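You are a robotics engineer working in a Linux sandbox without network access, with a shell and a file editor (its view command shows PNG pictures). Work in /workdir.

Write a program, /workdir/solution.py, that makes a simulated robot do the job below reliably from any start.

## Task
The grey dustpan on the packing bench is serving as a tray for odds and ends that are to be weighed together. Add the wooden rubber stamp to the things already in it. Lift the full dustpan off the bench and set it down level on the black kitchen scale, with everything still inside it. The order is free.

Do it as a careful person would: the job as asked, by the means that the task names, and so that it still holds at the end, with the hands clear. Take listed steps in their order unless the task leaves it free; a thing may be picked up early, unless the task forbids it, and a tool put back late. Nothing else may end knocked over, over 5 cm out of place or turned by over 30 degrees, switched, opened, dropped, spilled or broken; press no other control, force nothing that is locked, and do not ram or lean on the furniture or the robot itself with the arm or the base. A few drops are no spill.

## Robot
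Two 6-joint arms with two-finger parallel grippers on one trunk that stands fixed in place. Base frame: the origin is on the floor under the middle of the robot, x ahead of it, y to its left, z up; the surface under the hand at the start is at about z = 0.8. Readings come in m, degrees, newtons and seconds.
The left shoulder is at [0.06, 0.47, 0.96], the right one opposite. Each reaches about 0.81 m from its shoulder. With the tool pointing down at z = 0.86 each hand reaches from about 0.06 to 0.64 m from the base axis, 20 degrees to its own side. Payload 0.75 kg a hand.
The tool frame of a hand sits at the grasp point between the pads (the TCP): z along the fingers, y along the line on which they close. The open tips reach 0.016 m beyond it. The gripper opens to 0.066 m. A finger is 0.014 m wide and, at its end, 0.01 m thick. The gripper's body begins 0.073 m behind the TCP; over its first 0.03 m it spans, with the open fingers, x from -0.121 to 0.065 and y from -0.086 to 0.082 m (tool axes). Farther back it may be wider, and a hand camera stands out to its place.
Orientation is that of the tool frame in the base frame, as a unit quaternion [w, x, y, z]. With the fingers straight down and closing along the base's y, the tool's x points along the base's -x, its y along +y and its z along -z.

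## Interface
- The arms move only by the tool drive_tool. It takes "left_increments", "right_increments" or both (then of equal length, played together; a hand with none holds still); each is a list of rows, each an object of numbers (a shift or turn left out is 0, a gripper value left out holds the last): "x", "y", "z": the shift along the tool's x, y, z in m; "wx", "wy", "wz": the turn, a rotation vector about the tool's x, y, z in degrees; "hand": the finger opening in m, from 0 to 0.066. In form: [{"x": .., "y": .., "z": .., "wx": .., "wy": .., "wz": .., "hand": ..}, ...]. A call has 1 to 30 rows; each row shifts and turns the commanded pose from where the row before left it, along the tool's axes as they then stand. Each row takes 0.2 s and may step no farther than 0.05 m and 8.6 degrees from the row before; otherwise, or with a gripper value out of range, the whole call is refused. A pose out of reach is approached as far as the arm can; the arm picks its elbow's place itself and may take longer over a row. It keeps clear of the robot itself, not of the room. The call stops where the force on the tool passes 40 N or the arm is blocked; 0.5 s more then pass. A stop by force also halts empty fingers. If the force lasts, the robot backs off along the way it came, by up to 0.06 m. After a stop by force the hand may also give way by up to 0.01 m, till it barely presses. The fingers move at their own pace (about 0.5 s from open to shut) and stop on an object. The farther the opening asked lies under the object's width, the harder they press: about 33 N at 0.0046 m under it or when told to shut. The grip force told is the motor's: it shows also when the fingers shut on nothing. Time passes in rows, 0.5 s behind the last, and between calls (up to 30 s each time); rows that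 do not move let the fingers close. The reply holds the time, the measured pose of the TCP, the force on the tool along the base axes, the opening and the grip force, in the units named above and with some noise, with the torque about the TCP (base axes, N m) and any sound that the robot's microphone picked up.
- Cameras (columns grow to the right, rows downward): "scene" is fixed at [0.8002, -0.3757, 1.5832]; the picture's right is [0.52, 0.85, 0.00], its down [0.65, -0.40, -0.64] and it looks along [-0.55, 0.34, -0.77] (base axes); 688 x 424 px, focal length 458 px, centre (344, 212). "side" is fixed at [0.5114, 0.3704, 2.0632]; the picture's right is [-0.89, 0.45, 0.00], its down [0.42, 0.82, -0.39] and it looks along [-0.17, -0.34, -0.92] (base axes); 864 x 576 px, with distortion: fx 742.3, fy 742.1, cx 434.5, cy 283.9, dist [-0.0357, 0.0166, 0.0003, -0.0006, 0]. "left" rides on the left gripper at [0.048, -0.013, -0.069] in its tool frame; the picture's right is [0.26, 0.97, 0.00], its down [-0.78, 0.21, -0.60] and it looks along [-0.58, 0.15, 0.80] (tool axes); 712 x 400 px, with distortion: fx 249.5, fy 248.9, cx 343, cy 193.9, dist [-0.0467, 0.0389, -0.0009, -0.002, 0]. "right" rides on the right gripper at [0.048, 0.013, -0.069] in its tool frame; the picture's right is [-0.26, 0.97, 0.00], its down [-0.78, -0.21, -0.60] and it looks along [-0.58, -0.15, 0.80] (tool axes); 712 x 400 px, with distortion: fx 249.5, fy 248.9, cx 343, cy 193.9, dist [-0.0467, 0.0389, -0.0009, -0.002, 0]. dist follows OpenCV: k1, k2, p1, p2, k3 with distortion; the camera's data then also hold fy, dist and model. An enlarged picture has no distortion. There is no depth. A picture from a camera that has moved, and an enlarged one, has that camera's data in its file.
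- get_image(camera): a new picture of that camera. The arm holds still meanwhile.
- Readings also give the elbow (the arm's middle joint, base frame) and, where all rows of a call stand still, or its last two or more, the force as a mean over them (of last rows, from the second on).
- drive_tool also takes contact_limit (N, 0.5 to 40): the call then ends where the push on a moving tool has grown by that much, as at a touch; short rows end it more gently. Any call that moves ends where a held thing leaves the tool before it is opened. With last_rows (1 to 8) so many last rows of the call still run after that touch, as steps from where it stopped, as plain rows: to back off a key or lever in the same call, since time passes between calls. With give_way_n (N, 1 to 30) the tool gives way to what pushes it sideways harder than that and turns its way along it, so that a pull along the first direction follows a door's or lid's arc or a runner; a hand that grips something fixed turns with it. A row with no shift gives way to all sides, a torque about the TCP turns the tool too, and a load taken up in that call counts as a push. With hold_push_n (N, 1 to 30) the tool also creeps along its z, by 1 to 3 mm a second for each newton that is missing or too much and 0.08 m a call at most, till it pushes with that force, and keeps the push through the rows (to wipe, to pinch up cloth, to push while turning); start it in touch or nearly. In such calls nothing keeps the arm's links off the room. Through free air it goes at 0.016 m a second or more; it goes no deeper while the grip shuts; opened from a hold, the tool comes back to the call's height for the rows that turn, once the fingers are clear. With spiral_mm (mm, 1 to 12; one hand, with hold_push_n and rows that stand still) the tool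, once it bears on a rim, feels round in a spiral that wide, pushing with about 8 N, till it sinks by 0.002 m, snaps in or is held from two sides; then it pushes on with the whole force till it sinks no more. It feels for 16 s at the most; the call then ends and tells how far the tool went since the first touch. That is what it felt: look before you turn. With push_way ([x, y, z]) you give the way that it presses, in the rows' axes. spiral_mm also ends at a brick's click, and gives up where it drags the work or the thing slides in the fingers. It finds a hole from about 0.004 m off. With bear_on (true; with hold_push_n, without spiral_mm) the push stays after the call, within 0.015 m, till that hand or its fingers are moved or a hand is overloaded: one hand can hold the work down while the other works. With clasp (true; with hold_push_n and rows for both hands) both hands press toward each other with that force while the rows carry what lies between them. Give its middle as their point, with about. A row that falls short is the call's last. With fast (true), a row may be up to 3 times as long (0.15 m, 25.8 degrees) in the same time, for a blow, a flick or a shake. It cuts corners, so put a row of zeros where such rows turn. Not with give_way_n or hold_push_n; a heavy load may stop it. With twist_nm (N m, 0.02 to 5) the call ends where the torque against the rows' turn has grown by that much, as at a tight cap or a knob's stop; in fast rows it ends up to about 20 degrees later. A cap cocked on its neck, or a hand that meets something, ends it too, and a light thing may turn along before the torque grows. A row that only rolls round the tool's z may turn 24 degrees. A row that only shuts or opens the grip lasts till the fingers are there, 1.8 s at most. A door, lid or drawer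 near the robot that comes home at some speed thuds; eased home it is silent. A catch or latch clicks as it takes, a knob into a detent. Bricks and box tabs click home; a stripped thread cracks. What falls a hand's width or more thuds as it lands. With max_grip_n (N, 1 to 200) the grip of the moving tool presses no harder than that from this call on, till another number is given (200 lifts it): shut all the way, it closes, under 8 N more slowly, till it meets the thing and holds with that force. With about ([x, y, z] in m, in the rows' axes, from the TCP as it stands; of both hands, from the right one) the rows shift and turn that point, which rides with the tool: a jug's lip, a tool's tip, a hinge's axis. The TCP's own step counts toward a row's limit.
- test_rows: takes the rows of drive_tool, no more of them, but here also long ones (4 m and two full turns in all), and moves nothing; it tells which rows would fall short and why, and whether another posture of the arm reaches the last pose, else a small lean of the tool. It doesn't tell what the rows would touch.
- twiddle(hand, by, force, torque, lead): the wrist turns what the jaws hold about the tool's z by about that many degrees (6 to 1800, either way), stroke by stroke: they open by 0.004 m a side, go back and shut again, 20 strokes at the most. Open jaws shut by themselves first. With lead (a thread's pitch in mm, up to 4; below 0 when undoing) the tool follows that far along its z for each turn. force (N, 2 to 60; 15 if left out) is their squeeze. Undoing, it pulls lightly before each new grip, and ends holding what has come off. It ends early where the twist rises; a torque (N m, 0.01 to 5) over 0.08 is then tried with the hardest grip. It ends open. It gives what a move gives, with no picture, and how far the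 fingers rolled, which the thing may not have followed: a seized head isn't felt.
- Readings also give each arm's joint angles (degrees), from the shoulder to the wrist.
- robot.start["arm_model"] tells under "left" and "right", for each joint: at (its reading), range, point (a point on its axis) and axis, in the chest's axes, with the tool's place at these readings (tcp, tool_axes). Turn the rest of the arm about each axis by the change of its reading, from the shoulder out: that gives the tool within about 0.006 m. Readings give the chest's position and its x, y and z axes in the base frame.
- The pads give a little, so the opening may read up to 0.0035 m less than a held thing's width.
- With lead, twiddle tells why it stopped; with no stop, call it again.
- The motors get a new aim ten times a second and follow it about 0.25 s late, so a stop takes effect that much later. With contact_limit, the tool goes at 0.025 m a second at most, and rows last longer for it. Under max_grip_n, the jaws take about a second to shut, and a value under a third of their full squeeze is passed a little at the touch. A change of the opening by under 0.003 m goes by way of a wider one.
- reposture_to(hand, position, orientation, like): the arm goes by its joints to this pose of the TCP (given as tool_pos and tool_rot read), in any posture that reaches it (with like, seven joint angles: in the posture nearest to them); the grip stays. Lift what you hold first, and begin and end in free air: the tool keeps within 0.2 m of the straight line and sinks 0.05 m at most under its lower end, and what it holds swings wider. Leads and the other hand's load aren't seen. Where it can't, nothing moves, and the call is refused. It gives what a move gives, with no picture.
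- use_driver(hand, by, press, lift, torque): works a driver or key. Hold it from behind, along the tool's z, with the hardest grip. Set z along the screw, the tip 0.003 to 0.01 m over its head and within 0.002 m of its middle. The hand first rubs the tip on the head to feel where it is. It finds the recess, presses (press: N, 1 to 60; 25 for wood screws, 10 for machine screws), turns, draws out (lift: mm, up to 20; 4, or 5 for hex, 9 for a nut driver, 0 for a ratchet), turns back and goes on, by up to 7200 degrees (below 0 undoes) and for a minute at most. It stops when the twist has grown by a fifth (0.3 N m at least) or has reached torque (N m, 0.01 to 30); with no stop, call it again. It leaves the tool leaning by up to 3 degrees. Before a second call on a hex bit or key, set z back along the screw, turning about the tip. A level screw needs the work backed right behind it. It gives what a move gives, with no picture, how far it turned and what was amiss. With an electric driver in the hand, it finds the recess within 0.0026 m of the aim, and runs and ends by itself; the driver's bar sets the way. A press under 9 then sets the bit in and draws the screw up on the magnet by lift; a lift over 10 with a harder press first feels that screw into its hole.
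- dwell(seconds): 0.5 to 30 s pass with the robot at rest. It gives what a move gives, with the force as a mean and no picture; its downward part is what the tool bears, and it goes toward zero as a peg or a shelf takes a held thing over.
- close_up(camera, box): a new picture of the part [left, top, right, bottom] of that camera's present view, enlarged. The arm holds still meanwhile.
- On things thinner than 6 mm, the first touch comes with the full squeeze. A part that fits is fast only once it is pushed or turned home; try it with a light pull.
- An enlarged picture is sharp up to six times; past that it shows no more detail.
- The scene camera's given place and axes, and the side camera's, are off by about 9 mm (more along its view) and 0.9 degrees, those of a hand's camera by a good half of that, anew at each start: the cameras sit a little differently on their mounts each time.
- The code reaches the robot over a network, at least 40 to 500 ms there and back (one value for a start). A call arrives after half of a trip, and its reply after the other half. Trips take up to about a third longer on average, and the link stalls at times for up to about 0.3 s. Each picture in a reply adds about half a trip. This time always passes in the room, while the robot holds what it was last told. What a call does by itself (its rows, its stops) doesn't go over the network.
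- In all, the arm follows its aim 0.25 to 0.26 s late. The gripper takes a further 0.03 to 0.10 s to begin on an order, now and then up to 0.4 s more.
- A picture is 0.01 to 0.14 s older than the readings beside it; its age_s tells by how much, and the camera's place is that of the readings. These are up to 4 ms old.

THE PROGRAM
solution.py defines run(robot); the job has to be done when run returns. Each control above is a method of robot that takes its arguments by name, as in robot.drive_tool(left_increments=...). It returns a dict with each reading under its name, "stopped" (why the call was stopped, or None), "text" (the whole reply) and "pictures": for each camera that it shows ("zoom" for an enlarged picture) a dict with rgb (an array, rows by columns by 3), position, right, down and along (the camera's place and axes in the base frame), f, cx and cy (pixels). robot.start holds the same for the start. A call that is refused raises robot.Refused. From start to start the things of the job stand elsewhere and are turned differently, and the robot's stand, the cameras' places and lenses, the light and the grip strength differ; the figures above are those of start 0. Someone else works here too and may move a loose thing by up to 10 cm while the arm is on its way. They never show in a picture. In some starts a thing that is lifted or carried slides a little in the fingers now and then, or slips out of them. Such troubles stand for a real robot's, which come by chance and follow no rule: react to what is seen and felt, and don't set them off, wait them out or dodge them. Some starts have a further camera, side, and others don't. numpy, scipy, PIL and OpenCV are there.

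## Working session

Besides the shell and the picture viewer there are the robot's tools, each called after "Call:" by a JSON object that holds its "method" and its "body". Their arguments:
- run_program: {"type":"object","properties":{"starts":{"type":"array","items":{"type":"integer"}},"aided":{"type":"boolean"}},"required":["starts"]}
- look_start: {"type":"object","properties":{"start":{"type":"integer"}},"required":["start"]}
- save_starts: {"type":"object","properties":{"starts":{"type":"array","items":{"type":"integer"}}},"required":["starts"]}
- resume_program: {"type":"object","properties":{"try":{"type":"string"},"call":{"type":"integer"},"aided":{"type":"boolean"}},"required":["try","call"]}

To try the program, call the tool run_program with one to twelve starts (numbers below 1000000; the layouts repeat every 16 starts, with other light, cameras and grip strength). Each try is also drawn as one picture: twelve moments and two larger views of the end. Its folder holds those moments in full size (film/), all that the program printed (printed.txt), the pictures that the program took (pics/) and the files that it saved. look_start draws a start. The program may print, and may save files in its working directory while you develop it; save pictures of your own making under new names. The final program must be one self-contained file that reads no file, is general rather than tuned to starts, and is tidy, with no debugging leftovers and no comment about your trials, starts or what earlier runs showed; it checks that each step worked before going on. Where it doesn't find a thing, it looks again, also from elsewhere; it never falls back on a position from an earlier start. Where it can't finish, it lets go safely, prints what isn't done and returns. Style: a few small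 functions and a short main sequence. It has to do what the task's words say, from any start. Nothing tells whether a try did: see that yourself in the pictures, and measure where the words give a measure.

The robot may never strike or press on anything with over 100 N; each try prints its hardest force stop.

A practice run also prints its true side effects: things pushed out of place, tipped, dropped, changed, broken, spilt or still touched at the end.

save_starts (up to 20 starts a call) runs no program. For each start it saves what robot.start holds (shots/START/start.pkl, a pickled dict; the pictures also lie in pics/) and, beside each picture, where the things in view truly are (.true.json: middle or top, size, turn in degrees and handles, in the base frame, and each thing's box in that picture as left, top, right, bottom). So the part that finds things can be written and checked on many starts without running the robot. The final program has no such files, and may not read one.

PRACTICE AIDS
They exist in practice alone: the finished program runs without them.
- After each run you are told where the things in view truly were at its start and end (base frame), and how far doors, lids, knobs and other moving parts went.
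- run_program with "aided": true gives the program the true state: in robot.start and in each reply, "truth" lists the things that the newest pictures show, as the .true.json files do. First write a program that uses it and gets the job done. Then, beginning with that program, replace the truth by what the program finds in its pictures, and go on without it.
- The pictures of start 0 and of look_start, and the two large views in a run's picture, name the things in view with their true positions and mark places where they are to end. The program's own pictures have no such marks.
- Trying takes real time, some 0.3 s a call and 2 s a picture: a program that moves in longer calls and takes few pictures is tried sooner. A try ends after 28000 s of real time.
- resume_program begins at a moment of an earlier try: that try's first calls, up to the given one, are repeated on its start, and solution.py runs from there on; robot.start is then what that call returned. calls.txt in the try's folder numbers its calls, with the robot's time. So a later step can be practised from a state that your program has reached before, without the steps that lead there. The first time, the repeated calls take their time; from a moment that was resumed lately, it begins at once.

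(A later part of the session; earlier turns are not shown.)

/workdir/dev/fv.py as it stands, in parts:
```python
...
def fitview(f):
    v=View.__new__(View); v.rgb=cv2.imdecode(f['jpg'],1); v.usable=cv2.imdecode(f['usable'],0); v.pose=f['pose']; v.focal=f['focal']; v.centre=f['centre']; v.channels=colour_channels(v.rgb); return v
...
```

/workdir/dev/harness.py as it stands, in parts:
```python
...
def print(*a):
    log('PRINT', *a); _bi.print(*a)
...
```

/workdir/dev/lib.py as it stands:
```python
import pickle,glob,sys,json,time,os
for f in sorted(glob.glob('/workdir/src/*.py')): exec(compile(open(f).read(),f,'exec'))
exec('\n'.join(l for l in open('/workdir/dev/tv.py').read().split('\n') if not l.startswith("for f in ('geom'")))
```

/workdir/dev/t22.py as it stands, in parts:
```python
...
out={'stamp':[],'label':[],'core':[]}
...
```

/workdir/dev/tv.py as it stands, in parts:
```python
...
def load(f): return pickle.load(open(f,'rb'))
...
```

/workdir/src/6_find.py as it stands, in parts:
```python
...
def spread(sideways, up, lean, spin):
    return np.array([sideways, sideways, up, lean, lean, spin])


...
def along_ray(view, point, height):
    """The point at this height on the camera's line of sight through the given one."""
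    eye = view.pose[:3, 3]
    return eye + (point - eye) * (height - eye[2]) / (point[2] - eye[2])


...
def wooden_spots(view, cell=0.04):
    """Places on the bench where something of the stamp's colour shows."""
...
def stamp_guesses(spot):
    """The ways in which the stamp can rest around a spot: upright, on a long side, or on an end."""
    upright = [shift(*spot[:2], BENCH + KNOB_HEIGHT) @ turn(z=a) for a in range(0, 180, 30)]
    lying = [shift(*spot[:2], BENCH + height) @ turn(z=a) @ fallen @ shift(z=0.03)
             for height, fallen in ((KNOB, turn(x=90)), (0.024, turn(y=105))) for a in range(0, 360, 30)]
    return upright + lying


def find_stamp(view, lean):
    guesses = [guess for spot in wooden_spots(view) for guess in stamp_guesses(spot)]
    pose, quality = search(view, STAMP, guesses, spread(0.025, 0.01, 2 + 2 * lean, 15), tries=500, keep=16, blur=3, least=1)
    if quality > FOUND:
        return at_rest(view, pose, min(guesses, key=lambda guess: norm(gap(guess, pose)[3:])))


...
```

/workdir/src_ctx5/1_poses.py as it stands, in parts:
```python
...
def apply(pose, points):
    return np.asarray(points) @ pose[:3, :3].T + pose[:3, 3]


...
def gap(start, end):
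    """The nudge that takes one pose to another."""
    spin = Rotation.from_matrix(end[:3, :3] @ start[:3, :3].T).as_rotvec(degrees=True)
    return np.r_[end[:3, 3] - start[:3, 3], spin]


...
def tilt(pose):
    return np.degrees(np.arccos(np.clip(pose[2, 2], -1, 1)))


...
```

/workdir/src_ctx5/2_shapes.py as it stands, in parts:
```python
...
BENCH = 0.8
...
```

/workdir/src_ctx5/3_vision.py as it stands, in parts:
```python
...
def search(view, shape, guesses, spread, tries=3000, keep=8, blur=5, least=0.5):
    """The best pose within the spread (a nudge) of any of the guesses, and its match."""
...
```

Call:
{"method": "run_program", "body": {"starts": [200,201,202,203,204,205,206,207]}}

```text
start 200: the program ran to its end; ended at 376 s after 214 calls; force stops 0; side effects: none; picture: runs/021_start200/film.png
truly, at the start (base frame, m): rubber stamp middle [0.476, -0.095, 0.839], turned -12.0 degrees; dustpan top [0.4, 0.137, 0.805], turned 0.0 degrees; dustpan middle [0.362, 0.137, 0.832], turned 0.0 degrees; kitchen scale pan top [0.375, -0.282, 0.824], turned 0.0 degrees; empty tape core middle [0.4, 0.197, 0.828], turned -90.0 degrees; marker pen middle [0.425, 0.087, 0.813], turned -90.0 degrees; kitchen scale middle [0.375, -0.3, 0.812], turned 0.0 degrees; this way up label middle [0.548, -0.153, 0.801], turned -90.0 degrees; fragile label middle [0.548, -0.047, 0.801], turned -90.0 degrees; kitchen scale tare button middle [0.453, -0.406, 0.825], slid to -0.0 (shut 0.0, open 0.002); label backing sheet middle [0.585, -0.1, 0.8], turned -90.0 degrees; packing slip middle [0.56, -0.312, 0.8]; checked label middle [0.621, -0.153, 0.801], turned -90.0 degrees; sponge middle [0.57, 0.34, 0.816]; heavy label middle [0.621,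 -0.047, 0.801], turned -90.0 degrees; spare tape roll middle [0.705, 0.11, 0.824], turned -90.0 degrees
truly, at the end (base frame, m): rubber stamp middle [0.378, -0.279, 0.867], turned 74.0 degrees; dustpan top [0.395, -0.239, 0.829], turned -5.0 degrees; dustpan middle [0.358, -0.236, 0.856], turned -5.0 degrees; kitchen scale pan top [0.375, -0.282, 0.824], turned 0.0 degrees; kitchen scale tare button middle [0.453, -0.406, 0.825], slid to -0.0 (shut 0.0, open 0.002); kitchen scale middle [0.375, -0.3, 0.812], turned 0.0 degrees; marker pen middle [0.418, -0.292, 0.836], turned -92.0 degrees; empty tape core middle [0.404, -0.193, 0.86], turned -106.0 degrees
truly, parts that move: kitchen scale tare button slides from 0 (shut) to 2 (open) mm: -0 at the start, -0 to -0 on the way, -0 at the end
Looking again, since the dustpan slid in the fingers.
Looking again, since the left arm was stopped: stopped in row 1 (left hand): the held thing left the tool; the commanded pose is now the measured one.
Looking again, since the dustpan slipped out of the fingers.
Done: the dustpan is on the scale, with the stamp and its other things in it.

start 201: the program ran to its end; ended at 257 s after 130 calls; force stops 0; side effects: none; picture: runs/021_start201/film.png
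truly, at the start (base frame, m): rubber stamp middle [0.459, -0.071, 0.839], turned -13.0 degrees; dustpan top [0.45, 0.137, 0.805], turned 0.0 degrees; dustpan middle [0.412, 0.137, 0.832], turned 0.0 degrees; kitchen scale pan top [0.425, -0.282, 0.824], turned 0.0 degrees; empty tape core middle [0.45, 0.198, 0.828], turned -90.0 degrees; marker pen middle [0.475, 0.087, 0.813], turned -90.0 degrees; kitchen scale middle [0.425, -0.3, 0.812], turned 0.0 degrees; fragile label middle [0.598, -0.047, 0.801], turned -90.0 degrees; this way up label middle [0.598, -0.153, 0.801], turned -90.0 degrees; kitchen scale tare button middle [0.503, -0.406, 0.825], slid to -0.0 (shut 0.0, open 0.002); label backing sheet middle [0.635, -0.1, 0.8], turned -90.0 degrees; packing slip middle [0.61, -0.312, 0.8]; heavy label middle [0.671, -0.047, 0.801], turned -90.0 degrees; sponge middle [0.62, 0.34, 0.816]; checked label middle [0.671, -0.153, 0.801], turned -90.0 degrees
truly, at the end (base frame, m): rubber stamp middle [0.41, -0.297, 0.867], turned 77.0 degrees; dustpan top [0.424, -0.254, 0.829], turned 0.0 degrees; dustpan middle [0.386, -0.254, 0.856], turned 0.0 degrees; kitchen scale pan top [0.425, -0.282, 0.824], turned 0.0 degrees; marker pen middle [0.448, -0.304, 0.836], turned -90.0 degrees; kitchen scale middle [0.425, -0.3, 0.812], turned 0.0 degrees; kitchen scale tare button middle [0.503, -0.406, 0.825], slid to -0.0 (shut 0.0, open 0.002); empty tape core middle [0.424, -0.194, 0.852], turned -90.0 degrees
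truly, parts that move: kitchen scale tare button slides from 0 (shut) to 2 (open) mm: -0 at the start, -0 to -0 on the way, -0 at the end; top desk pedestal drawer slides from 0 (shut) to 455 (open) mm: 0 at the start, 0 to 0 on the way, 0 at the end
Done: the dustpan is on the scale, with the stamp and its other things in it.

start 202: the program ran to its end; ended at 180 s after 100 calls; force stops 0; side effects: none; picture: runs/021_start202/film.png
truly, at the start (base frame, m): rubber stamp middle [0.472, -0.15, 0.839], turned 140.0 degrees; dustpan top [0.4, 0.087, 0.805], turned 0.0 degrees; dustpan middle [0.362, 0.087, 0.832], turned 0.0 degrees; kitchen scale pan top [0.375, -0.332, 0.824], turned 0.0 degrees; empty tape core middle [0.4, 0.148, 0.828], turned -90.0 degrees; marker pen middle [0.425, 0.037, 0.813], turned -90.0 degrees; kitchen scale middle [0.375, -0.35, 0.812], turned 0.0 degrees; kitchen scale tare button middle [0.453, -0.456, 0.825], slid to -0.0 (shut 0.0, open 0.002); this way up label middle [0.548, -0.203, 0.801], turned -90.0 degrees; packing slip middle [0.56, -0.362, 0.8]; fragile label middle [0.548, -0.097, 0.801], turned -90.0 degrees; sponge middle [0.57, 0.29, 0.816]; label backing sheet middle [0.585, -0.15, 0.8], turned -90.0 degrees; checked label middle [0.621, -0.203, 0.801], turned -90.0 degrees; heavy label middle [0.621, -0.097, 0.801], turned -90.0 degrees; packing slip middle [0.56, -0.525, 0.8]
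truly, at the end (base frame, m): rubber stamp middle [0.372, -0.343, 0.867], turned 93.0 degrees; dustpan top [0.383, -0.311, 0.829], turned -2.0 degrees; dustpan middle [0.345, -0.31, 0.856], turned -2.0 degrees; kitchen scale pan top [0.375, -0.332, 0.824], turned 0.0 degrees; marker pen middle [0.405, -0.362, 0.837], turned -92.0 degrees; kitchen scale middle [0.375, -0.35, 0.812], turned 0.0 degrees; kitchen scale tare button middle [0.453, -0.456, 0.825], slid to -0.0 (shut 0.0, open 0.002); empty tape core middle [0.384, -0.251, 0.852], turned -92.0 degrees
truly, parts that move: kitchen scale tare button slides from 0 (shut) to 2 (open) mm: -0 at the start, -0 to -0 on the way, -0 at the end
Done: the dustpan is on the scale, with the stamp and its other things in it.

start 203: the program ran to its end; ended at 279 s after 135 calls; force stops 0; side effects: none; picture: runs/021_start203/film.png
truly, at the start (base frame, m): rubber stamp middle [0.368, -0.072, 0.839], turned 10.0 degrees; dustpan top [0.4, 0.187, 0.805], turned 0.0 degrees; dustpan middle [0.362, 0.187, 0.832], turned 0.0 degrees; kitchen scale pan top [0.375, -0.232, 0.824], turned 0.0 degrees; kitchen scale middle [0.375, -0.25, 0.812], turned 0.0 degrees; marker pen middle [0.425, 0.137, 0.813], turned -90.0 degrees; empty tape core middle [0.4, 0.248, 0.828], turned -90.0 degrees; this way up label middle [0.548, -0.103, 0.801], turned -90.0 degrees; fragile label middle [0.548, 0.003, 0.801], turned -90.0 degrees; kitchen scale tare button middle [0.453, -0.356, 0.825], slid to -0.0 (shut 0.0, open 0.002); label backing sheet middle [0.585, -0.05, 0.8], turned -90.0 degrees; packing slip middle [0.56, -0.262, 0.8]; checked label middle [0.621, -0.103, 0.801], turned -90.0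 degrees; heavy label middle [0.621, 0.003, 0.801], turned -90.0 degrees
truly, at the end (base frame, m): rubber stamp middle [0.36, -0.241, 0.867], turned 101.0 degrees; dustpan top [0.373, -0.212, 0.829], turned 1.0 degrees; dustpan middle [0.335, -0.212, 0.856], turned 1.0 degrees; kitchen scale pan top [0.375, -0.232, 0.824], turned 0.0 degrees; kitchen scale tare button middle [0.453, -0.356, 0.825], slid to -0.0 (shut 0.0, open 0.002); marker pen middle [0.389, -0.262, 0.836], turned -90.0 degrees; kitchen scale middle [0.375, -0.25, 0.812], turned 0.0 degrees
truly, parts that move: kitchen scale tare button slides from 0 (shut) to 2 (open) mm: -0 at the start, -0 to -0 on the way, -0 at the end
Done: the dustpan is on the scale, with the stamp and its other things in it.

start 204: the program ran to its end; ended at 230 s after 128 calls; force stops 0; side effects: none; picture: runs/021_start204/film.png
truly, at the start (base frame, m): rubber stamp middle [0.481, -0.05, 0.839], turned -86.0 degrees; dustpan top [0.4, 0.137, 0.805], turned 0.0 degrees; dustpan middle [0.362, 0.137, 0.832], turned 0.0 degrees; kitchen scale pan top [0.375, -0.282, 0.824], turned 0.0 degrees; empty tape core middle [0.4, 0.197, 0.828], turned -90.0 degrees; marker pen middle [0.425, 0.087, 0.813], turned -90.0 degrees; kitchen scale middle [0.375, -0.3, 0.812], turned 0.0 degrees; kitchen scale tare button middle [0.453, -0.406, 0.825], slid to -0.0 (shut 0.0, open 0.002); fragile label middle [0.548, -0.047, 0.801], turned -90.0 degrees; this way up label middle [0.548, -0.153, 0.801], turned -90.0 degrees; sponge middle [0.57, 0.34, 0.816]; packing slip middle [0.56, -0.312, 0.8]; label backing sheet middle [0.585, -0.1, 0.8], turned -90.0 degrees; heavy label middle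 [0.621, -0.047, 0.801], turned -90.0 degrees; checked label middle [0.621, -0.153, 0.801], turned -90.0 degrees; spare tape roll middle [0.705, 0.11, 0.824], turned -90.0 degrees
truly, at the end (base frame, m): rubber stamp middle [0.36, -0.283, 0.867], turned -87.0 degrees; dustpan top [0.38, -0.259, 0.829], turned -1.0 degrees; dustpan middle [0.342, -0.259, 0.856], turned -1.0 degrees; kitchen scale pan top [0.375, -0.282, 0.824], turned 0.0 degrees; marker pen middle [0.403, -0.31, 0.837], turned -91.0 degrees; kitchen scale tare button middle [0.453, -0.406, 0.825], slid to -0.0 (shut 0.0, open 0.002); kitchen scale middle [0.375, -0.3, 0.812], turned 0.0 degrees; empty tape core middle [0.38, -0.199, 0.852], turned -91.0 degrees
truly, parts that move: kitchen scale tare button slides from 0 (shut) to 2 (open) mm: -0 at the start, -0 to -0 on the way, -0 at the end
Done: the dustpan is on the scale, with the stamp and its other things in it.

start 205: the program ran to its end; ended at 771 s after 324 calls; force stops 0; side effects: none; picture: runs/021_start205/film.png
truly, at the start (base frame, m): rubber stamp middle [0.468, -0.076, 0.839], turned 114.0 degrees; dustpan top [0.4, 0.137, 0.805], turned 0.0 degrees; dustpan middle [0.362, 0.137, 0.832], turned 0.0 degrees; kitchen scale pan top [0.375, -0.282, 0.824], turned 0.0 degrees; empty tape core middle [0.4, 0.198, 0.828], turned -90.0 degrees; kitchen scale middle [0.375, -0.3, 0.812], turned 0.0 degrees; marker pen middle [0.425, 0.087, 0.813], turned -90.0 degrees; this way up label middle [0.548, -0.153, 0.801], turned -90.0 degrees; kitchen scale tare button middle [0.453, -0.406, 0.825], slid to -0.0 (shut 0.0, open 0.002); packing slip middle [0.56, -0.312, 0.8]; fragile label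 middle [0.548, -0.047, 0.801], turned -90.0 degrees; label backing sheet middle [0.585, -0.1, 0.8], turned -90.0 degrees; checked label middle [0.621, -0.153, 0.801], turned -90.0 degrees; heavy label middle [0.621, -0.047, 0.801], turned -90.0 degrees; sponge middle [0.57, 0.34, 0.816]; packing slip middle [0.56, -0.475, 0.8]
truly, at the end (base frame, m): rubber stamp middle [0.468, -0.076, 0.839], turned 114.0 degrees; dustpan top [0.4, 0.137, 0.805], turned 0.0 degrees; dustpan middle [0.362, 0.137, 0.832], turned 0.0 degrees; kitchen scale pan top [0.375, -0.282, 0.824], turned 0.0 degrees; kitchen scale tare button middle [0.453, -0.406, 0.825], slid to -0.0 (shut 0.0, open 0.002); kitchen scale middle [0.375, -0.3, 0.812], turned 0.0 degrees; empty tape core middle [0.4, 0.198, 0.828], turned -90.0 degrees
truly, parts that move: kitchen scale tare button slides from 0 (shut) to 2 (open) mm: -0 at the start, -0 to -0 on the way, -0 at the end
Looking again, since the stamp is not where it was seen.
Looking again, since the stamp is not where it was seen.
Looking again, since the stamp is not where it was seen.
Looking again, since the stamp is not where it was seen.
Looking again, since the stamp is not where it was seen.
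Looking again, since the stamp is not where it was seen.
Looking again, since the stamp is not where it was seen.
Looking again, since the stamp is not where it was seen.
Looking again, since the stamp is not where it was seen.
Looking again, since the stamp is not where it was seen.
Looking again, since the stamp is not where it was seen.
Looking again, since the stamp is not where it was seen.
Looking again, since the stamp is not where it was seen.
Looking again, since the stamp is not where it was seen.
Looking again, since the stamp is not where it was seen.
Looking again, since the stamp is not where it was seen.
Looking again, since the stamp is not where it was seen.
Looking again, since the stamp is not where it was seen.
Looking again, since the stamp is not where it was seen.
Looking again, since the stamp is not where it was seen.
Looking again, since the stamp is not where it was seen.
Looking again, since the stamp is not where it was seen.
Looking again, since the stamp is not where it was seen.
Looking again, since the stamp is not where it was seen.
Not done: the stamp is not in the dustpan, nor the dustpan weighed with it.

start 206: the program ran to its end; ended at 261 s after 131 calls; force stops 0; side effects: none; picture: runs/021_start206/film.png
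truly, at the start (base frame, m): rubber stamp middle [0.427, -0.045, 0.839], turned -162.0 degrees; dustpan top [0.4, 0.137, 0.805], turned 0.0 degrees; dustpan middle [0.362, 0.137, 0.832], turned 0.0 degrees; kitchen scale pan top [0.375, -0.282, 0.824], turned 0.0 degrees; kitchen scale middle [0.375, -0.3, 0.812], turned 0.0 degrees; this way up label middle [0.548, -0.153, 0.801], turned -90.0 degrees; empty tape core middle [0.4, 0.197, 0.828], turned -90.0 degrees; kitchen scale tare button middle [0.453, -0.406, 0.825], slid to -0.0 (shut 0.0, open 0.002); marker pen middle [0.425, 0.087, 0.813], turned -90.0 degrees; packing slip middle [0.56, -0.312, 0.8]; fragile label middle [0.548, -0.047, 0.801], turned -90.0 degrees; label backing sheet middle [0.585, -0.1, 0.8], turned -90.0 degrees; checked label middle [0.621, -0.153, 0.801], turned -90.0 degrees; heavy label middle [0.621, -0.047, 0.801], turned -90.0 degrees; packing slip middle [0.56, -0.475, 0.8]
truly, at the end (base frame, m): rubber stamp middle [0.358, -0.286, 0.867], turned -87.0 degrees; dustpan top [0.376, -0.258, 0.829], turned 0.0 degrees; dustpan middle [0.338, -0.258, 0.856], turned 0.0 degrees; kitchen scale pan top [0.375, -0.282, 0.824], turned 0.0 degrees; marker pen middle [0.392, -0.309, 0.836], turned -90.0 degrees; kitchen scale tare button middle [0.453, -0.406, 0.825], slid to -0.0 (shut 0.0, open 0.002); kitchen scale middle [0.375, -0.3, 0.812], turned 0.0 degrees; empty tape core middle [0.374, -0.198, 0.852], turned -89.0 degrees
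truly, parts that move: kitchen scale tare button slides from 0 (shut) to 2 (open) mm: -0 at the start, -0 to -0 on the way, -0 at the end
Done: the dustpan is on the scale, with the stamp and its other things in it.

start 207: the program ran to its end; ended at 250 s after 128 calls; force stops 0; side effects: none; picture: runs/021_start207/film.png
truly, at the start (base frame, m): rubber stamp middle [0.428, -0.045, 0.839], turned -38.0 degrees; dustpan top [0.4, 0.187, 0.805], turned 0.0 degrees; dustpan middle [0.362, 0.187, 0.832], turned 0.0 degrees; kitchen scale pan top [0.375, -0.232, 0.824], turned 0.0 degrees; empty tape core middle [0.4, 0.247, 0.828], turned -90.0 degrees; marker pen middle [0.425, 0.137, 0.813], turned -90.0 degrees; kitchen scale middle [0.375, -0.25, 0.812], turned 0.0 degrees; this way up label middle [0.548, -0.103, 0.801], turned -90.0 degrees; fragile label middle [0.548, 0.003, 0.801], turned -90.0 degrees; sponge middle [0.57, 0.39, 0.816]; kitchen scale tare button middle [0.453, -0.356, 0.825], slid to -0.0 (shut 0.0, open 0.002); label backing sheet middle [0.585, -0.05, 0.8], turned -90.0 degrees; packing slip middle [0.56, -0.262, 0.8]; heavy label middle [0.621, 0.003, 0.801], turned -90.0 degrees; checked label middle [0.621, -0.103, 0.801], turned -90.0 degrees; spare tape roll middle [0.705, 0.16, 0.824], turned -90.0 degrees
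truly, at the end (base frame, m): rubber stamp middle [0.366, -0.208, 0.867], turned -95.0 degrees; dustpan top [0.369, -0.208, 0.829], turned 0.0 degrees; dustpan middle [0.331, -0.207, 0.856], turned 0.0 degrees; kitchen scale pan top [0.375, -0.232, 0.824], turned 0.0 degrees; kitchen scale tare button middle [0.453, -0.356, 0.825], slid to -0.0 (shut 0.0, open 0.002); marker pen middle [0.388, -0.258, 0.836], turned -92.0 degrees; kitchen scale middle [0.375, -0.25, 0.812], turned 0.0 degrees
truly, parts that move: kitchen scale tare button slides from 0 (shut) to 2 (open) mm: -0 at the start, -0 to -0 on the way, -0 at the end
Done: the dustpan is on the scale, with the stamp and its other things in it.
```

```bash
cd /workdir; python3 dev/sm.py 021 q; head -50 runs/021_start205/log.txt | cut -c1-200
```

```text
021_start200 [214 369.2] RLLRRR pan0.29 scale0.65 stamp0.39 stampH0.62 panH0.66  tilt 0
021_start201 [130 252.5] LLR pan0.66 scale0.78 stamp0.47 stampH0.64 panH0.65  tilt 0
021_start202 [100 175.1] RR pan0.70 scale0.69 stamp0.47 stampH0.64 panH0.63  tilt 0
021_start203 [135 272.8] LLR pan0.70 scale0.72 stamp0.41 stampH0.62 panH0.62  tilt 0
021_start204 [128 225.3] RLR pan0.68 scale0.81 stamp0.48 stampH0.62 panH0.66  tilt 0
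021_start205 [324 756.0] RRRRRRRRRRRRRRRRRRRRRRRR pan0.71 scale0.81 stamp0.72 stampH0.31  tilt 0
021_start206 [131 255.2] LLR pan0.66 scale0.81 stamp0.53 stampH0.65 panH0.66  tilt 0
021_start207 [128 244.0] LLR pan0.67 scale0.80 stamp0.30 stampH0.66 panH0.58  tilt 0
[  1   3.0] right move (240 -470 1130 | 0.0 -30.0 0.0) n=1 miss=[ 0.7 -2.4  1.3  0.6 -0.3 -0.2] w=0.0662 g=0.0 F=[7.5, 2.3, 7.7]
[  2   6.3] left move (240 470 1130 | 0.0 -30.0 0.0) n=1 miss=[-2.1 -0.6 -0.7 -0.7 -0.3  0. ] w=0.0658 g=0.0 F=[5.4, -1.6, 10.0]
[  3   6.3]   fit pan scene q=0.76 (412 140 787 | 0.3 1.2 0.1) 3.0s
[  3   6.3]   fit pan scene q=0.76 (403 139 778 | 0.7 2.7 -0.6) d[-9 -1 -9  0  2 -1] 0.6s
[  4   6.3]   fit pan scene q=0.71 (411 140 786 | 0.4 1.6 -0.1) d[-12   1 -14   0   2   1] 0.8s
[  5   6.3]   fit scale scene q=0.81 (389 -296 785 | 0.3 -0.2 -0.3) 3.9s
[  5   6.3]   fit scale scene q=0.81 (389 -296 785 | 0.3 -0.3 -0.3) d[0 0 0 0 0 0] 0.5s
[  6   6.3]   fit scale scene q=0.81 (386 -299 782 | 0.8 -0.1 -0.9) d[-17 -13 -18   1   0  -1] 0.9s
[  7   6.3]   fit pan scene q=0.72 (403 139 778 | 0.8 3.3 -0.7) d[-22  -1 -22   1   3  -1] 0.8s
[  8   6.3] load [11. 66.  0.  0.  0.  0.  0.  0.  0.  0.  0.  0.]
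[  9   6.3]   fit stamp scene q=0.72 (432 -96 795 | 77.9 -50.5 -53.2) 6.4s
[ 10   6.3]   fit stamp scene q=0.73 (428 -97 790 | 77.5 -50.5 -53.2) d[-23  -9 -26   0   2   0] 0.8s
[ 11   6.3] plan right tool (451 -87 823 | 7.9 -29.3 29.3) -> (413 91 827 | 15.7 -27.2 58.6) place (413 91 820 | 86.6 -28.9 -28.9) 0.7s
[ 12  27.5] right grip 0.066 moved=[-1.6 -0.6 -1.6  0.2  0.1  0.1] w=0.0662 g=0.0 F=[2.6, 1.1, 0.8]
[ 13  27.5]   fit other right q=0.90  d[-6 -1  4  0  1  1] 0.7s
[ 15  34.4] right move (412 -110 901 | 7.9 -29.3 29.3) n=1 miss=[-0.6  0.9  1.7 -0.1  0.5  0. ] w=0.0662 g=0.0 F=[-10.1, -10.8, 1.0]
[ 16  34.4]   fit other right q=0.89  d[-5 -4  4  0  1  1] 0.8s
[ 16  34.4]   fit stamp right q=0.35 (429 -94 795 | 83.8 -56.6 -53.5) d[-22  -7 -22   4  -5  -3] 1.2s
[ 16  34.4] PRINT Looking again, since the stamp is not where it was seen.
[ 18  41.4] right move (240 -470 1130 | 0.0 -30.0 0.0) n=1 miss=[ 2.2 -3.8 -4.   1.8 -0.3  0.9] w=0.0662 g=0.0 F=[4.4, 0.3, -7.2]
[ 19  41.4]   fit pan scene q=0.72 (403 139 778 | 0.7 3.3 -0.7) d[0 0 0 0 0 0] 0.7s
[ 19  41.4]   fit pan scene q=0.72 (403 139 778 | 0.8 3.3 -0.7) d[0 0 0 0 0 0] 0.3s
[ 20  41.4]   fit scale scene q=0.82 (386 -299 782 | 0.7 -0.1 -0.9) d[0 0 0 0 0 0] 0.8s
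[ 20  41.4]   fit scale scene q=0.82 (386 -299 782 | 0.7 -0.1 -0.8) d[0 0 0 0 0 0] 0.4s
[ 21  41.4]   fit pan scene q=0.72 (404 139 778 | 0.7 3.2 -0.6) d[-20   0 -22   1   3   0] 0.7s
[ 22  41.4]   fit stamp scene q=0.72 (433 -95 796 | 78.0 -50.4 -53.2) 6.0s
[ 23  41.4]   fit stamp scene q=0.73 (426 -98 788 | 77.3 -50.2 -53.4) d[-2  0 -2  0  0  0] 0.9s
[ 23  41.4]   fit stamp scene q=0.73 (427 -97 790 | 77.4 -50.4 -53.3) d[0 0 0 0 0 0] 0.5s
[ 24  41.4] plan right tool (451 -87 823 | 7.9 -29.3 29.3) -> (413 91 827 | 15.7 -27.2 58.6) place (413 91 820 | 86.6 -28.9 -28.9) 0.5s
[ 25  54.4] right grip 0.066 moved=[-0.8 -1.1  3.3  0.2 -0.5 -0.3] w=0.0662 g=0.0 F=[4.2, 0.0, -1.2]
[ 26  54.4]   fit other right q=0.92  d[-6 -1  5  0  1  1] 1.0s
[ 28  61.6] right move (412 -110 901 | 7.9 -29.3 29.3) n=1 miss=[-1.7  3.5  2.2 -0.2  0.3  0.6] w=0.0662 g=0.0 F=[-10.2, -11.1, 1.4]
[ 29  61.6]   fit other right q=0.92  d[-5 -4  5 -1  2  1] 1.2s
[ 29  61.6]   fit stamp right q=0.34 (430 -92 795 | 81.7 -57.7 -54.1) d[-22  -5 -21   3  -4  -4] 1.5s
[ 29  61.6] PRINT Looking again, since the stamp is not where it was seen.
[ 31  69.3] right move (240 -470 1130 | 0.0 -30.0 0.0) n=1 miss=[-4.  -4.8 -2.6  1.8 -0.3  0.5] w=0.0662 g=0.1 F=[3.9, -1.0, -7.6]
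[ 32  69.3]   fit pan scene q=0.72 (403 139 778 | 0.7 3.2 -0.7) d[0 0 0 0 0 0] 1.2s
[ 32  69.3]   fit pan scene q=0.72 (403 139 778 | 0.7 3.3 -0.7) d[0 0 0 0 0 0] 0.5s
[ 33  69.3]   fit scale scene q=0.82 (386 -299 782 | 0.7 -0.2 -0.8) d[0 0 0 0 0 0] 1.4s
[ 33  69.3]   fit scale scene q=0.82 (386 -299 782 | 0.7 -0.2 -0.8) d[0 0 0 0 0 0] 0.6s
[ 34  69.3]   fit pan scene q=0.72 (404 139 779 | 0.8 3.2 -0.6) d[-20   0 -21   1   3   0] 1.2s
[ 35  69.3]   fit stamp scene q=0.72 (432 -96 795 | 77.9 -50.4 -53.0) 9.1s
[ 36  69.3]   fit stamp scene q=0.73 (425 -98 788 | 77.3 -50.2 -53.4) d[-2  0 -2  0  0  0] 1.1s
[ 36  69.3]   fit stamp scene q=0.73 (427 -97 790 | 77.5 -50.4 -53.3) d[-1  0 -1  0  0  0] 0.5s
[ 37  69.3] plan right tool (451 -87 823 | 7.9 -29.3 29.3) -> (413 91 827 | 15.7 -27.2 58.6) place (413 91 820 | 86.6 -28.9 -28.9) 0.8s
[ 38  88.0] right grip 0.066 moved=[-1.6 -0.7  4.1 -0.1 -0.4 -0.4] w=0.0662 g=0.2 F=[1.0, -1.3, -2.9]
[ 39  88.0]   fit other right q=0.92  d[-6 -1  4  0  2  1] 0.9s
[ 41  95.2] right move (412 -110 901 | 7.9 -29.3 29.3) n=1 miss=[-3.7  3.2 -1.7 -0.4  0.1  0.4] w=0.0662 g=0.0 F=[-10.1, -9.8, 1.9]
[ 42  95.2]   fit other right q=0.92  d[-5 -4  5  0  2  1] 1.0s
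[ 42  95.2]   fit stamp right q=0.31 (431 -93 794 | 82.8 -56.4 -54.4) d[-20  -6 -22   4  -4  -4] 1.6s
```

View /workdir/runs/021_start205/film.png

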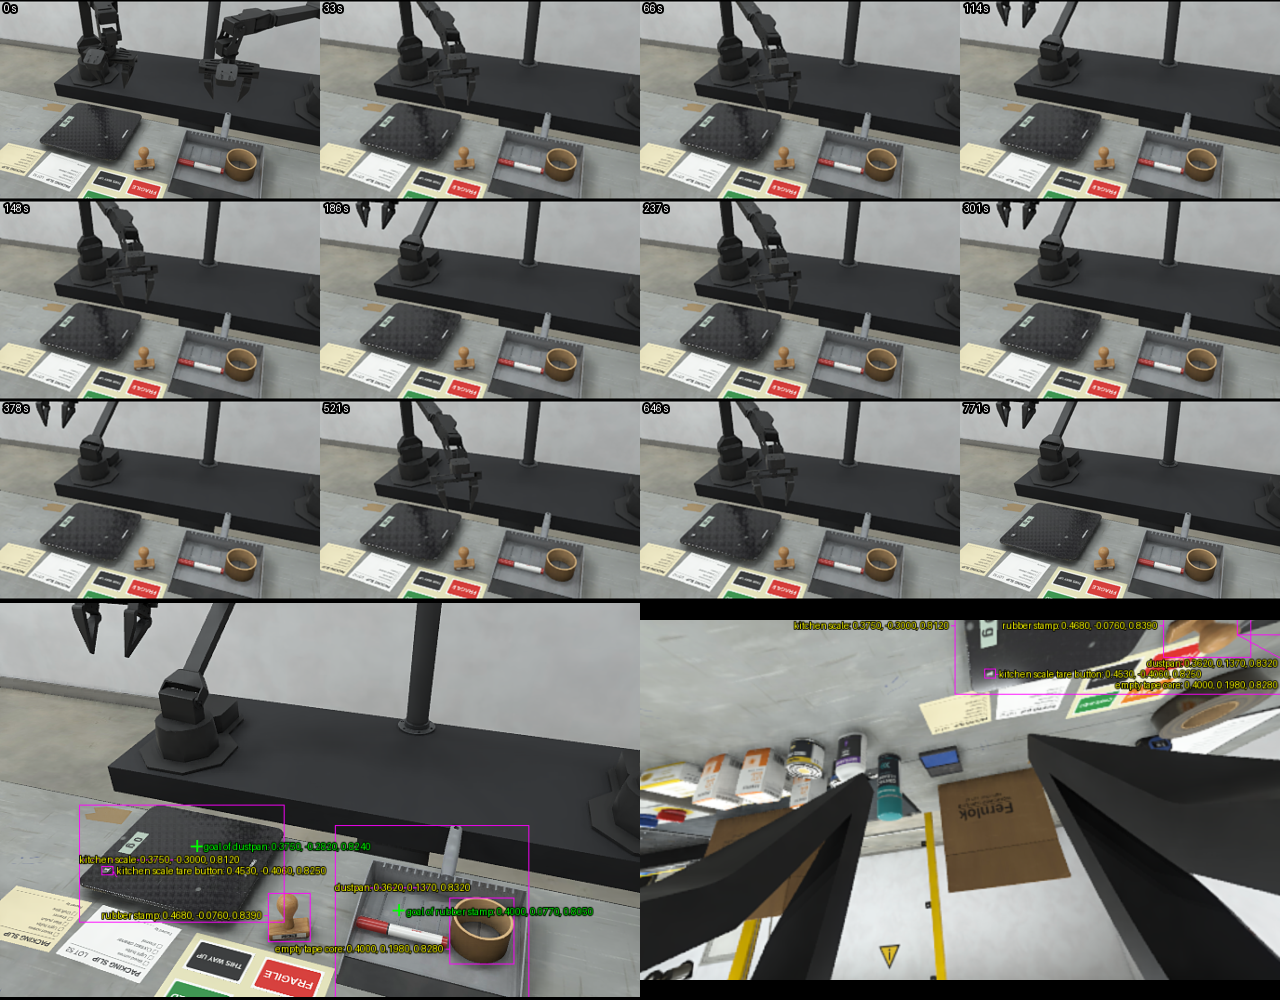

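```bash
cd /workdir && cat dev/fv.py; ls dev; python3 dev/fv.py 021_start205 9 10 16
```

```text
exec(open('/workdir/dev/lib.py').read())
SH=dict(pan=PAN,scale=SCALE,stamp=STAMP,display=CONTROLS)
def fitview(f):
    v=View.__new__(View); v.rgb=cv2.imdecode(f['jpg'],1); v.usable=cv2.imdecode(f['usable'],0); v.pose=f['pose']; v.focal=f['focal']; v.centre=f['centre']; v.channels=colour_channels(v.rgb); return v
if __name__=='__main__':
    F=load(f'/workdir/runs/{sys.argv[1]}/fits.pkl'); calls=[int(c) for c in sys.argv[2:]]
    ims=[]
    for c in calls:
        f=[f for f in F if f['call']==c][-1]; v=fitview(f)
        im=draw(v,[(SH.get(f['shape'],FINGERS),f['fit'])]); im[v.usable==0]=im[v.usable==0]//2+np.array([60,0,0],np.uint8)
        cv2.putText(im,f"{c} {f['shape']} {f['q']:.2f}",(5,25),0,0.8,(0,255,255),2); ims.append(im)
    n=2 if len(ims)<=4 else 3
    mont(ims,'/workdir/pics/a.png',cols=n,w=1424//n,h=800//n)
ba.py
base.py
e1.py
e2.py
e3.py
e4.py
fault_drop.py
fault_move.py
fitf.py
fl.sh
fv.py
geom.py
harness.py
kin.py
lg.sh
lib.py
models.py
mont.py
mv.py
mv2.py
pm.py
shapedata.pkl
sm.py
stamprows.pkl
t1.py
t10.py
t11.py
t12.py
t13.py
t14.py
t15.py
t16.py
t17.py
t18.py
t19.py
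t2.py
t20.py
t21.py
t22.py
t23.py
t24.py
t25.py
t26.py
t27.py
t3.py
t4.py
t5.py
t6.py
t7.py
t8.py
t9.py
tune.py
tv.py
vision.py
x0.py
x1.py
```

View /workdir/pics/a.png

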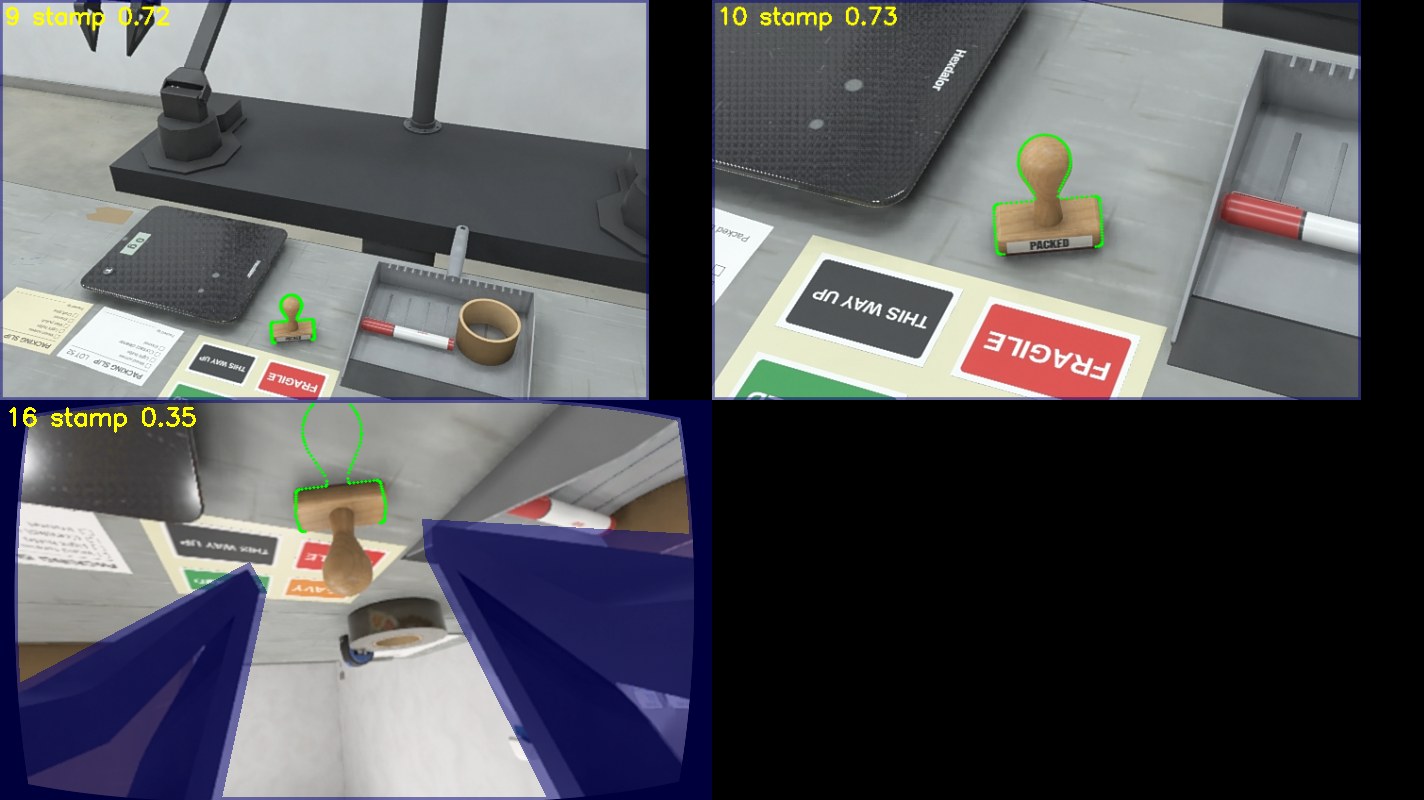

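```bash
cd /workdir && cat dev/lib.py | head -30 && cat > dev/t28.py <<'E'
# upright vs lying quality on whole-area stamp searches
exec(open('/workdir/dev/fv.py').read().split("if __name__")[0])
import glob,time
from multiprocessing import Pool
def job(d):
    F=load(d+'/fits.pkl'); out=[]; n=0
    for f in F:
        if f['shape']=='stamp' and abs(f['spread'][0]-0.025)<1e-9 and f['tag'] in('scene','side') and f['fit'] is not None:
            n+=1
            if n>1 and '018' not in d: break
            if n>3: break
            v=fitview(f); spot=along_ray(v,apply(f['fit'],[0,0,-0.03]),BENCH+0.03)
            spots=[s for s in wooden_spots(v) if norm(s-spot)<0.06]
            r=[]
            for sl in (slice(0,6),slice(6,None)):
                G=[g for s in spots for g in stamp_guesses(s)[sl]]
                r.append(search(v,STAMP,G,spread(0.025,0.01,4,15),tries=500,keep=8,blur=3,least=1)[1])
            t=[t for t in f['truth'] if t['name']=='rubber stamp']
            out.append((d[-12:],f['call'],f['tag'],round(f['q'],2),round(tilt(f['fit'])),round(r[0],2),round(r[1],2),t[0].get('tilt') if t else None))
    return out
if __name__=='__main__':
    R=sum(Pool(2).map(job,sorted(sum([glob.glob('/workdir/runs/'+p+'*') for p in ('015','016','017','018','021')],[]))),[])
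    for r in R:
        if r[5]-r[6]<0.08 or r[7]: print(*r)
    print(len(R), np.percentile([r[5]-r[6] for r in R if not r[7]],[0,5,25,50,75,100]))
E
time python3 dev/t28.py
```

```text
import pickle,glob,sys,json,time,os
for f in sorted(glob.glob('/workdir/src/*.py')): exec(compile(open(f).read(),f,'exec'))
exec('\n'.join(l for l in open('/workdir/dev/tv.py').read().split('\n') if not l.startswith("for f in ('geom'")))
015_start103 8 scene 0.71 5 0.71 0.65 0
015_start111 8 scene 0.75 4 0.75 0.74 0
016_start120 8 scene 0.74 1 0.74 0.73 0
016_start122 8 scene 0.74 2 0.74 0.72 0
017_start130 8 scene 0.73 4 0.72 0.68 0
017_start132 8 scene 0.73 3 0.73 0.72 0
018_start130 8 scene 0.72 4 0.73 0.7 0
018_start130 34 scene 0.32 102 0.31 0.31 89
018_start130 35 side 0.37 2 0.4 0.29 89
018_start131 35 scene 0.67 109 0.42 0.67 108
018_start132 8 scene 0.73 3 0.73 0.72 0
018_start132 36 scene 0.36 103 0.34 0.35 89
018_start132 37 side 0.31 106 0.3 0.31 89
018_start133 36 scene 0.65 90 0.63 0.65 89
018_start133 113 scene 0.54 94 0.56 0.54 101
018_start134 34 scene 0.52 103 0.3 0.52 62
018_start134 35 scene 0.46 105 0.3 0.46 62
018_start135 34 scene 0.67 88 0.33 0.67 89
018_start135 67 scene 0.57 110 0.42 0.58 102
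018_start136 8 scene 0.67 5 0.67 0.63 0
018_start136 38 scene 0.62 92 0.39 0.62 90
018_start136 56 scene 0.6 91 0.45 0.6 90
018_start137 8 scene 0.7 3 0.7 0.69 0
018_start137 35 scene 0.64 107 0.61 0.64 108
018_start137 160 scene 0.49 108 0.44 0.5 109
021_start205 9 scene 0.72 88 0.72 0.72 None
021_start206 9 scene 0.74 1 0.74 0.73 None
57 [0.     0.01   0.045  0.145  0.2175 0.34  ]
real	1m30.816s
user	2m37.436s
sys	0m5.484s
```

```bash
cd /workdir && cat > dev/t29.py <<'E'
# find_stamp on the first hand view of a take
exec(open('/workdir/dev/fv.py').read().split("if __name__")[0])
import glob,time
from multiprocessing import Pool
def job(d):
    F=load(d+'/fits.pkl'); out=[]
    for f in F:
        if f['shape']=='stamp' and abs(f['spread'][0]-0.05)<1e-9 and f['tag'] in('left','right') and f['fit'] is not None:
            v=fitview(f); t=time.process_time(); p=find_stamp(v,5)
            out.append((d[-12:],f['call'],round(f['q'],2),round(tilt(f['fit'])),None if p is None else (round(tilt(p)),(gap(f['fit'],p)[:3]*1e3).round().tolist()),round(time.process_time()-t)))
            if len(out)>=3: break
    return out
if __name__=='__main__':
    R=sum(Pool(2).map(job,sorted(sum([glob.glob('/workdir/runs/'+p+'*') for p in ('017','018','020','021')],[]))),[])
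    for r in R: print(*r)
E
time python3 dev/t29.py
```

```text
017_start130 15 0.69 1 (0, [1.0, 0.0, -1.0]) 4
017_start131 15 0.69 1 (0, [9.0, 6.0, -5.0]) 10
017_start132 15 0.7 7 (0, [-3.0, 5.0, 7.0]) 3
017_start133 15 0.67 5 (0, [-3.0, 3.0, 5.0]) 3
017_start134 15 0.67 4 (0, [-6.0, -9.0, 7.0]) 3
017_start134 57 0.62 88 (105, [-37.0, 401.0, -19.0]) 10
017_start134 95 0.63 87 (105, [-48.0, 453.0, -20.0]) 9
017_start135 15 0.64 4 (0, [-8.0, -2.0, 4.0]) 12
018_start130 15 0.69 1 (0, [1.0, 0.0, -0.0]) 5
018_start131 15 0.69 1 (0, [8.0, 6.0, -5.0]) 12
018_start131 44 0.68 111 (105, [-91.0, 521.0, -20.0]) 9
018_start132 15 0.71 7 (0, [-3.0, 5.0, 7.0]) 3
018_start132 173 0.4 113 None 2
018_start133 15 0.68 5 (0, [-3.0, 3.0, 5.0]) 3
018_start133 43 0.67 89 (90, [-4.0, -2.0, 10.0]) 4
018_start134 15 0.67 4 (0, [-6.0, -9.0, 7.0]) 4
018_start134 43 0.69 89 (90, [-3.0, -7.0, 5.0]) 11
018_start135 15 0.64 4 (0, [-8.0, -2.0, 4.0]) 12
018_start135 41 0.6 89 (90, [-5.0, 2.0, 4.0]) 2
018_start136 15 0.62 5 None 4
018_start136 45 0.49 77 None 2
018_start136 63 0.48 91 None 2
018_start137 15 0.64 4 (0, [-7.0, -1.0, 3.0]) 9
018_start137 42 0.68 114 (105, [-5.0, -8.0, 4.0]) 4
020_start138 17 0.03 0 None 4
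020_start138 30 0.68 5 (0, [6.0, -13.0, 12.0]) 8
020_start140 16 0.67 4 (0, [-8.0, -7.0, 5.0]) 7
020_start140 30 0.67 3 (0, [-7.0, -6.0, 5.0]) 10
020_start141 16 0.7 5 (0, [-7.0, -9.0, 7.0]) 9
020_start141 30 0.69 4 (0, [-3.0, -5.0, 4.0]) 8
020_start142 16 0.66 6 (0, [-16.0, 16.0, 12.0]) 4
020_start142 31 0.69 4 (0, [-8.0, 9.0, 12.0]) 4
020_start143 16 0.66 5 (0, [5.0, -7.0, -5.0]) 5
020_start143 30 0.68 6 (0, [0.0, -1.0, -1.0]) 4
020_start144 16 0.69 3 (0, [11.0, 4.0, -4.0]) 6
020_start144 30 0.67 3 (0, [-3.0, -1.0, 2.0]) 8
021_start200 16 0.68 5 (0, [-16.0, 11.0, 11.0]) 5
021_start201 16 0.67 2 (0, [-1.0, 2.0, 1.0]) 4
021_start202 16 0.69 4 (0, [0.0, -9.0, 8.0]) 10
021_start203 16 0.64 3 (0, [-4.0, 4.0, 4.0]) 7
021_start204 16 0.68 3 (0, [-7.0, -6.0, 5.0]) 9
021_start205 16 0.35 96 (0, [39.0, 12.0, 66.0]) 6
021_start205 29 0.34 95 (0, [39.0, 11.0, 66.0]) 6
021_start205 42 0.31 95 (0, [37.0, 10.0, 67.0]) 6
021_start206 16 0.67 5 (0, [-9.0, 10.0, 13.0]) 4
021_start207 16 0.69 5 (0, [3.0, -4.0, -4.0]) 5
real	2m32.745s
user	4m42.883s
sys	0m2.985s
```

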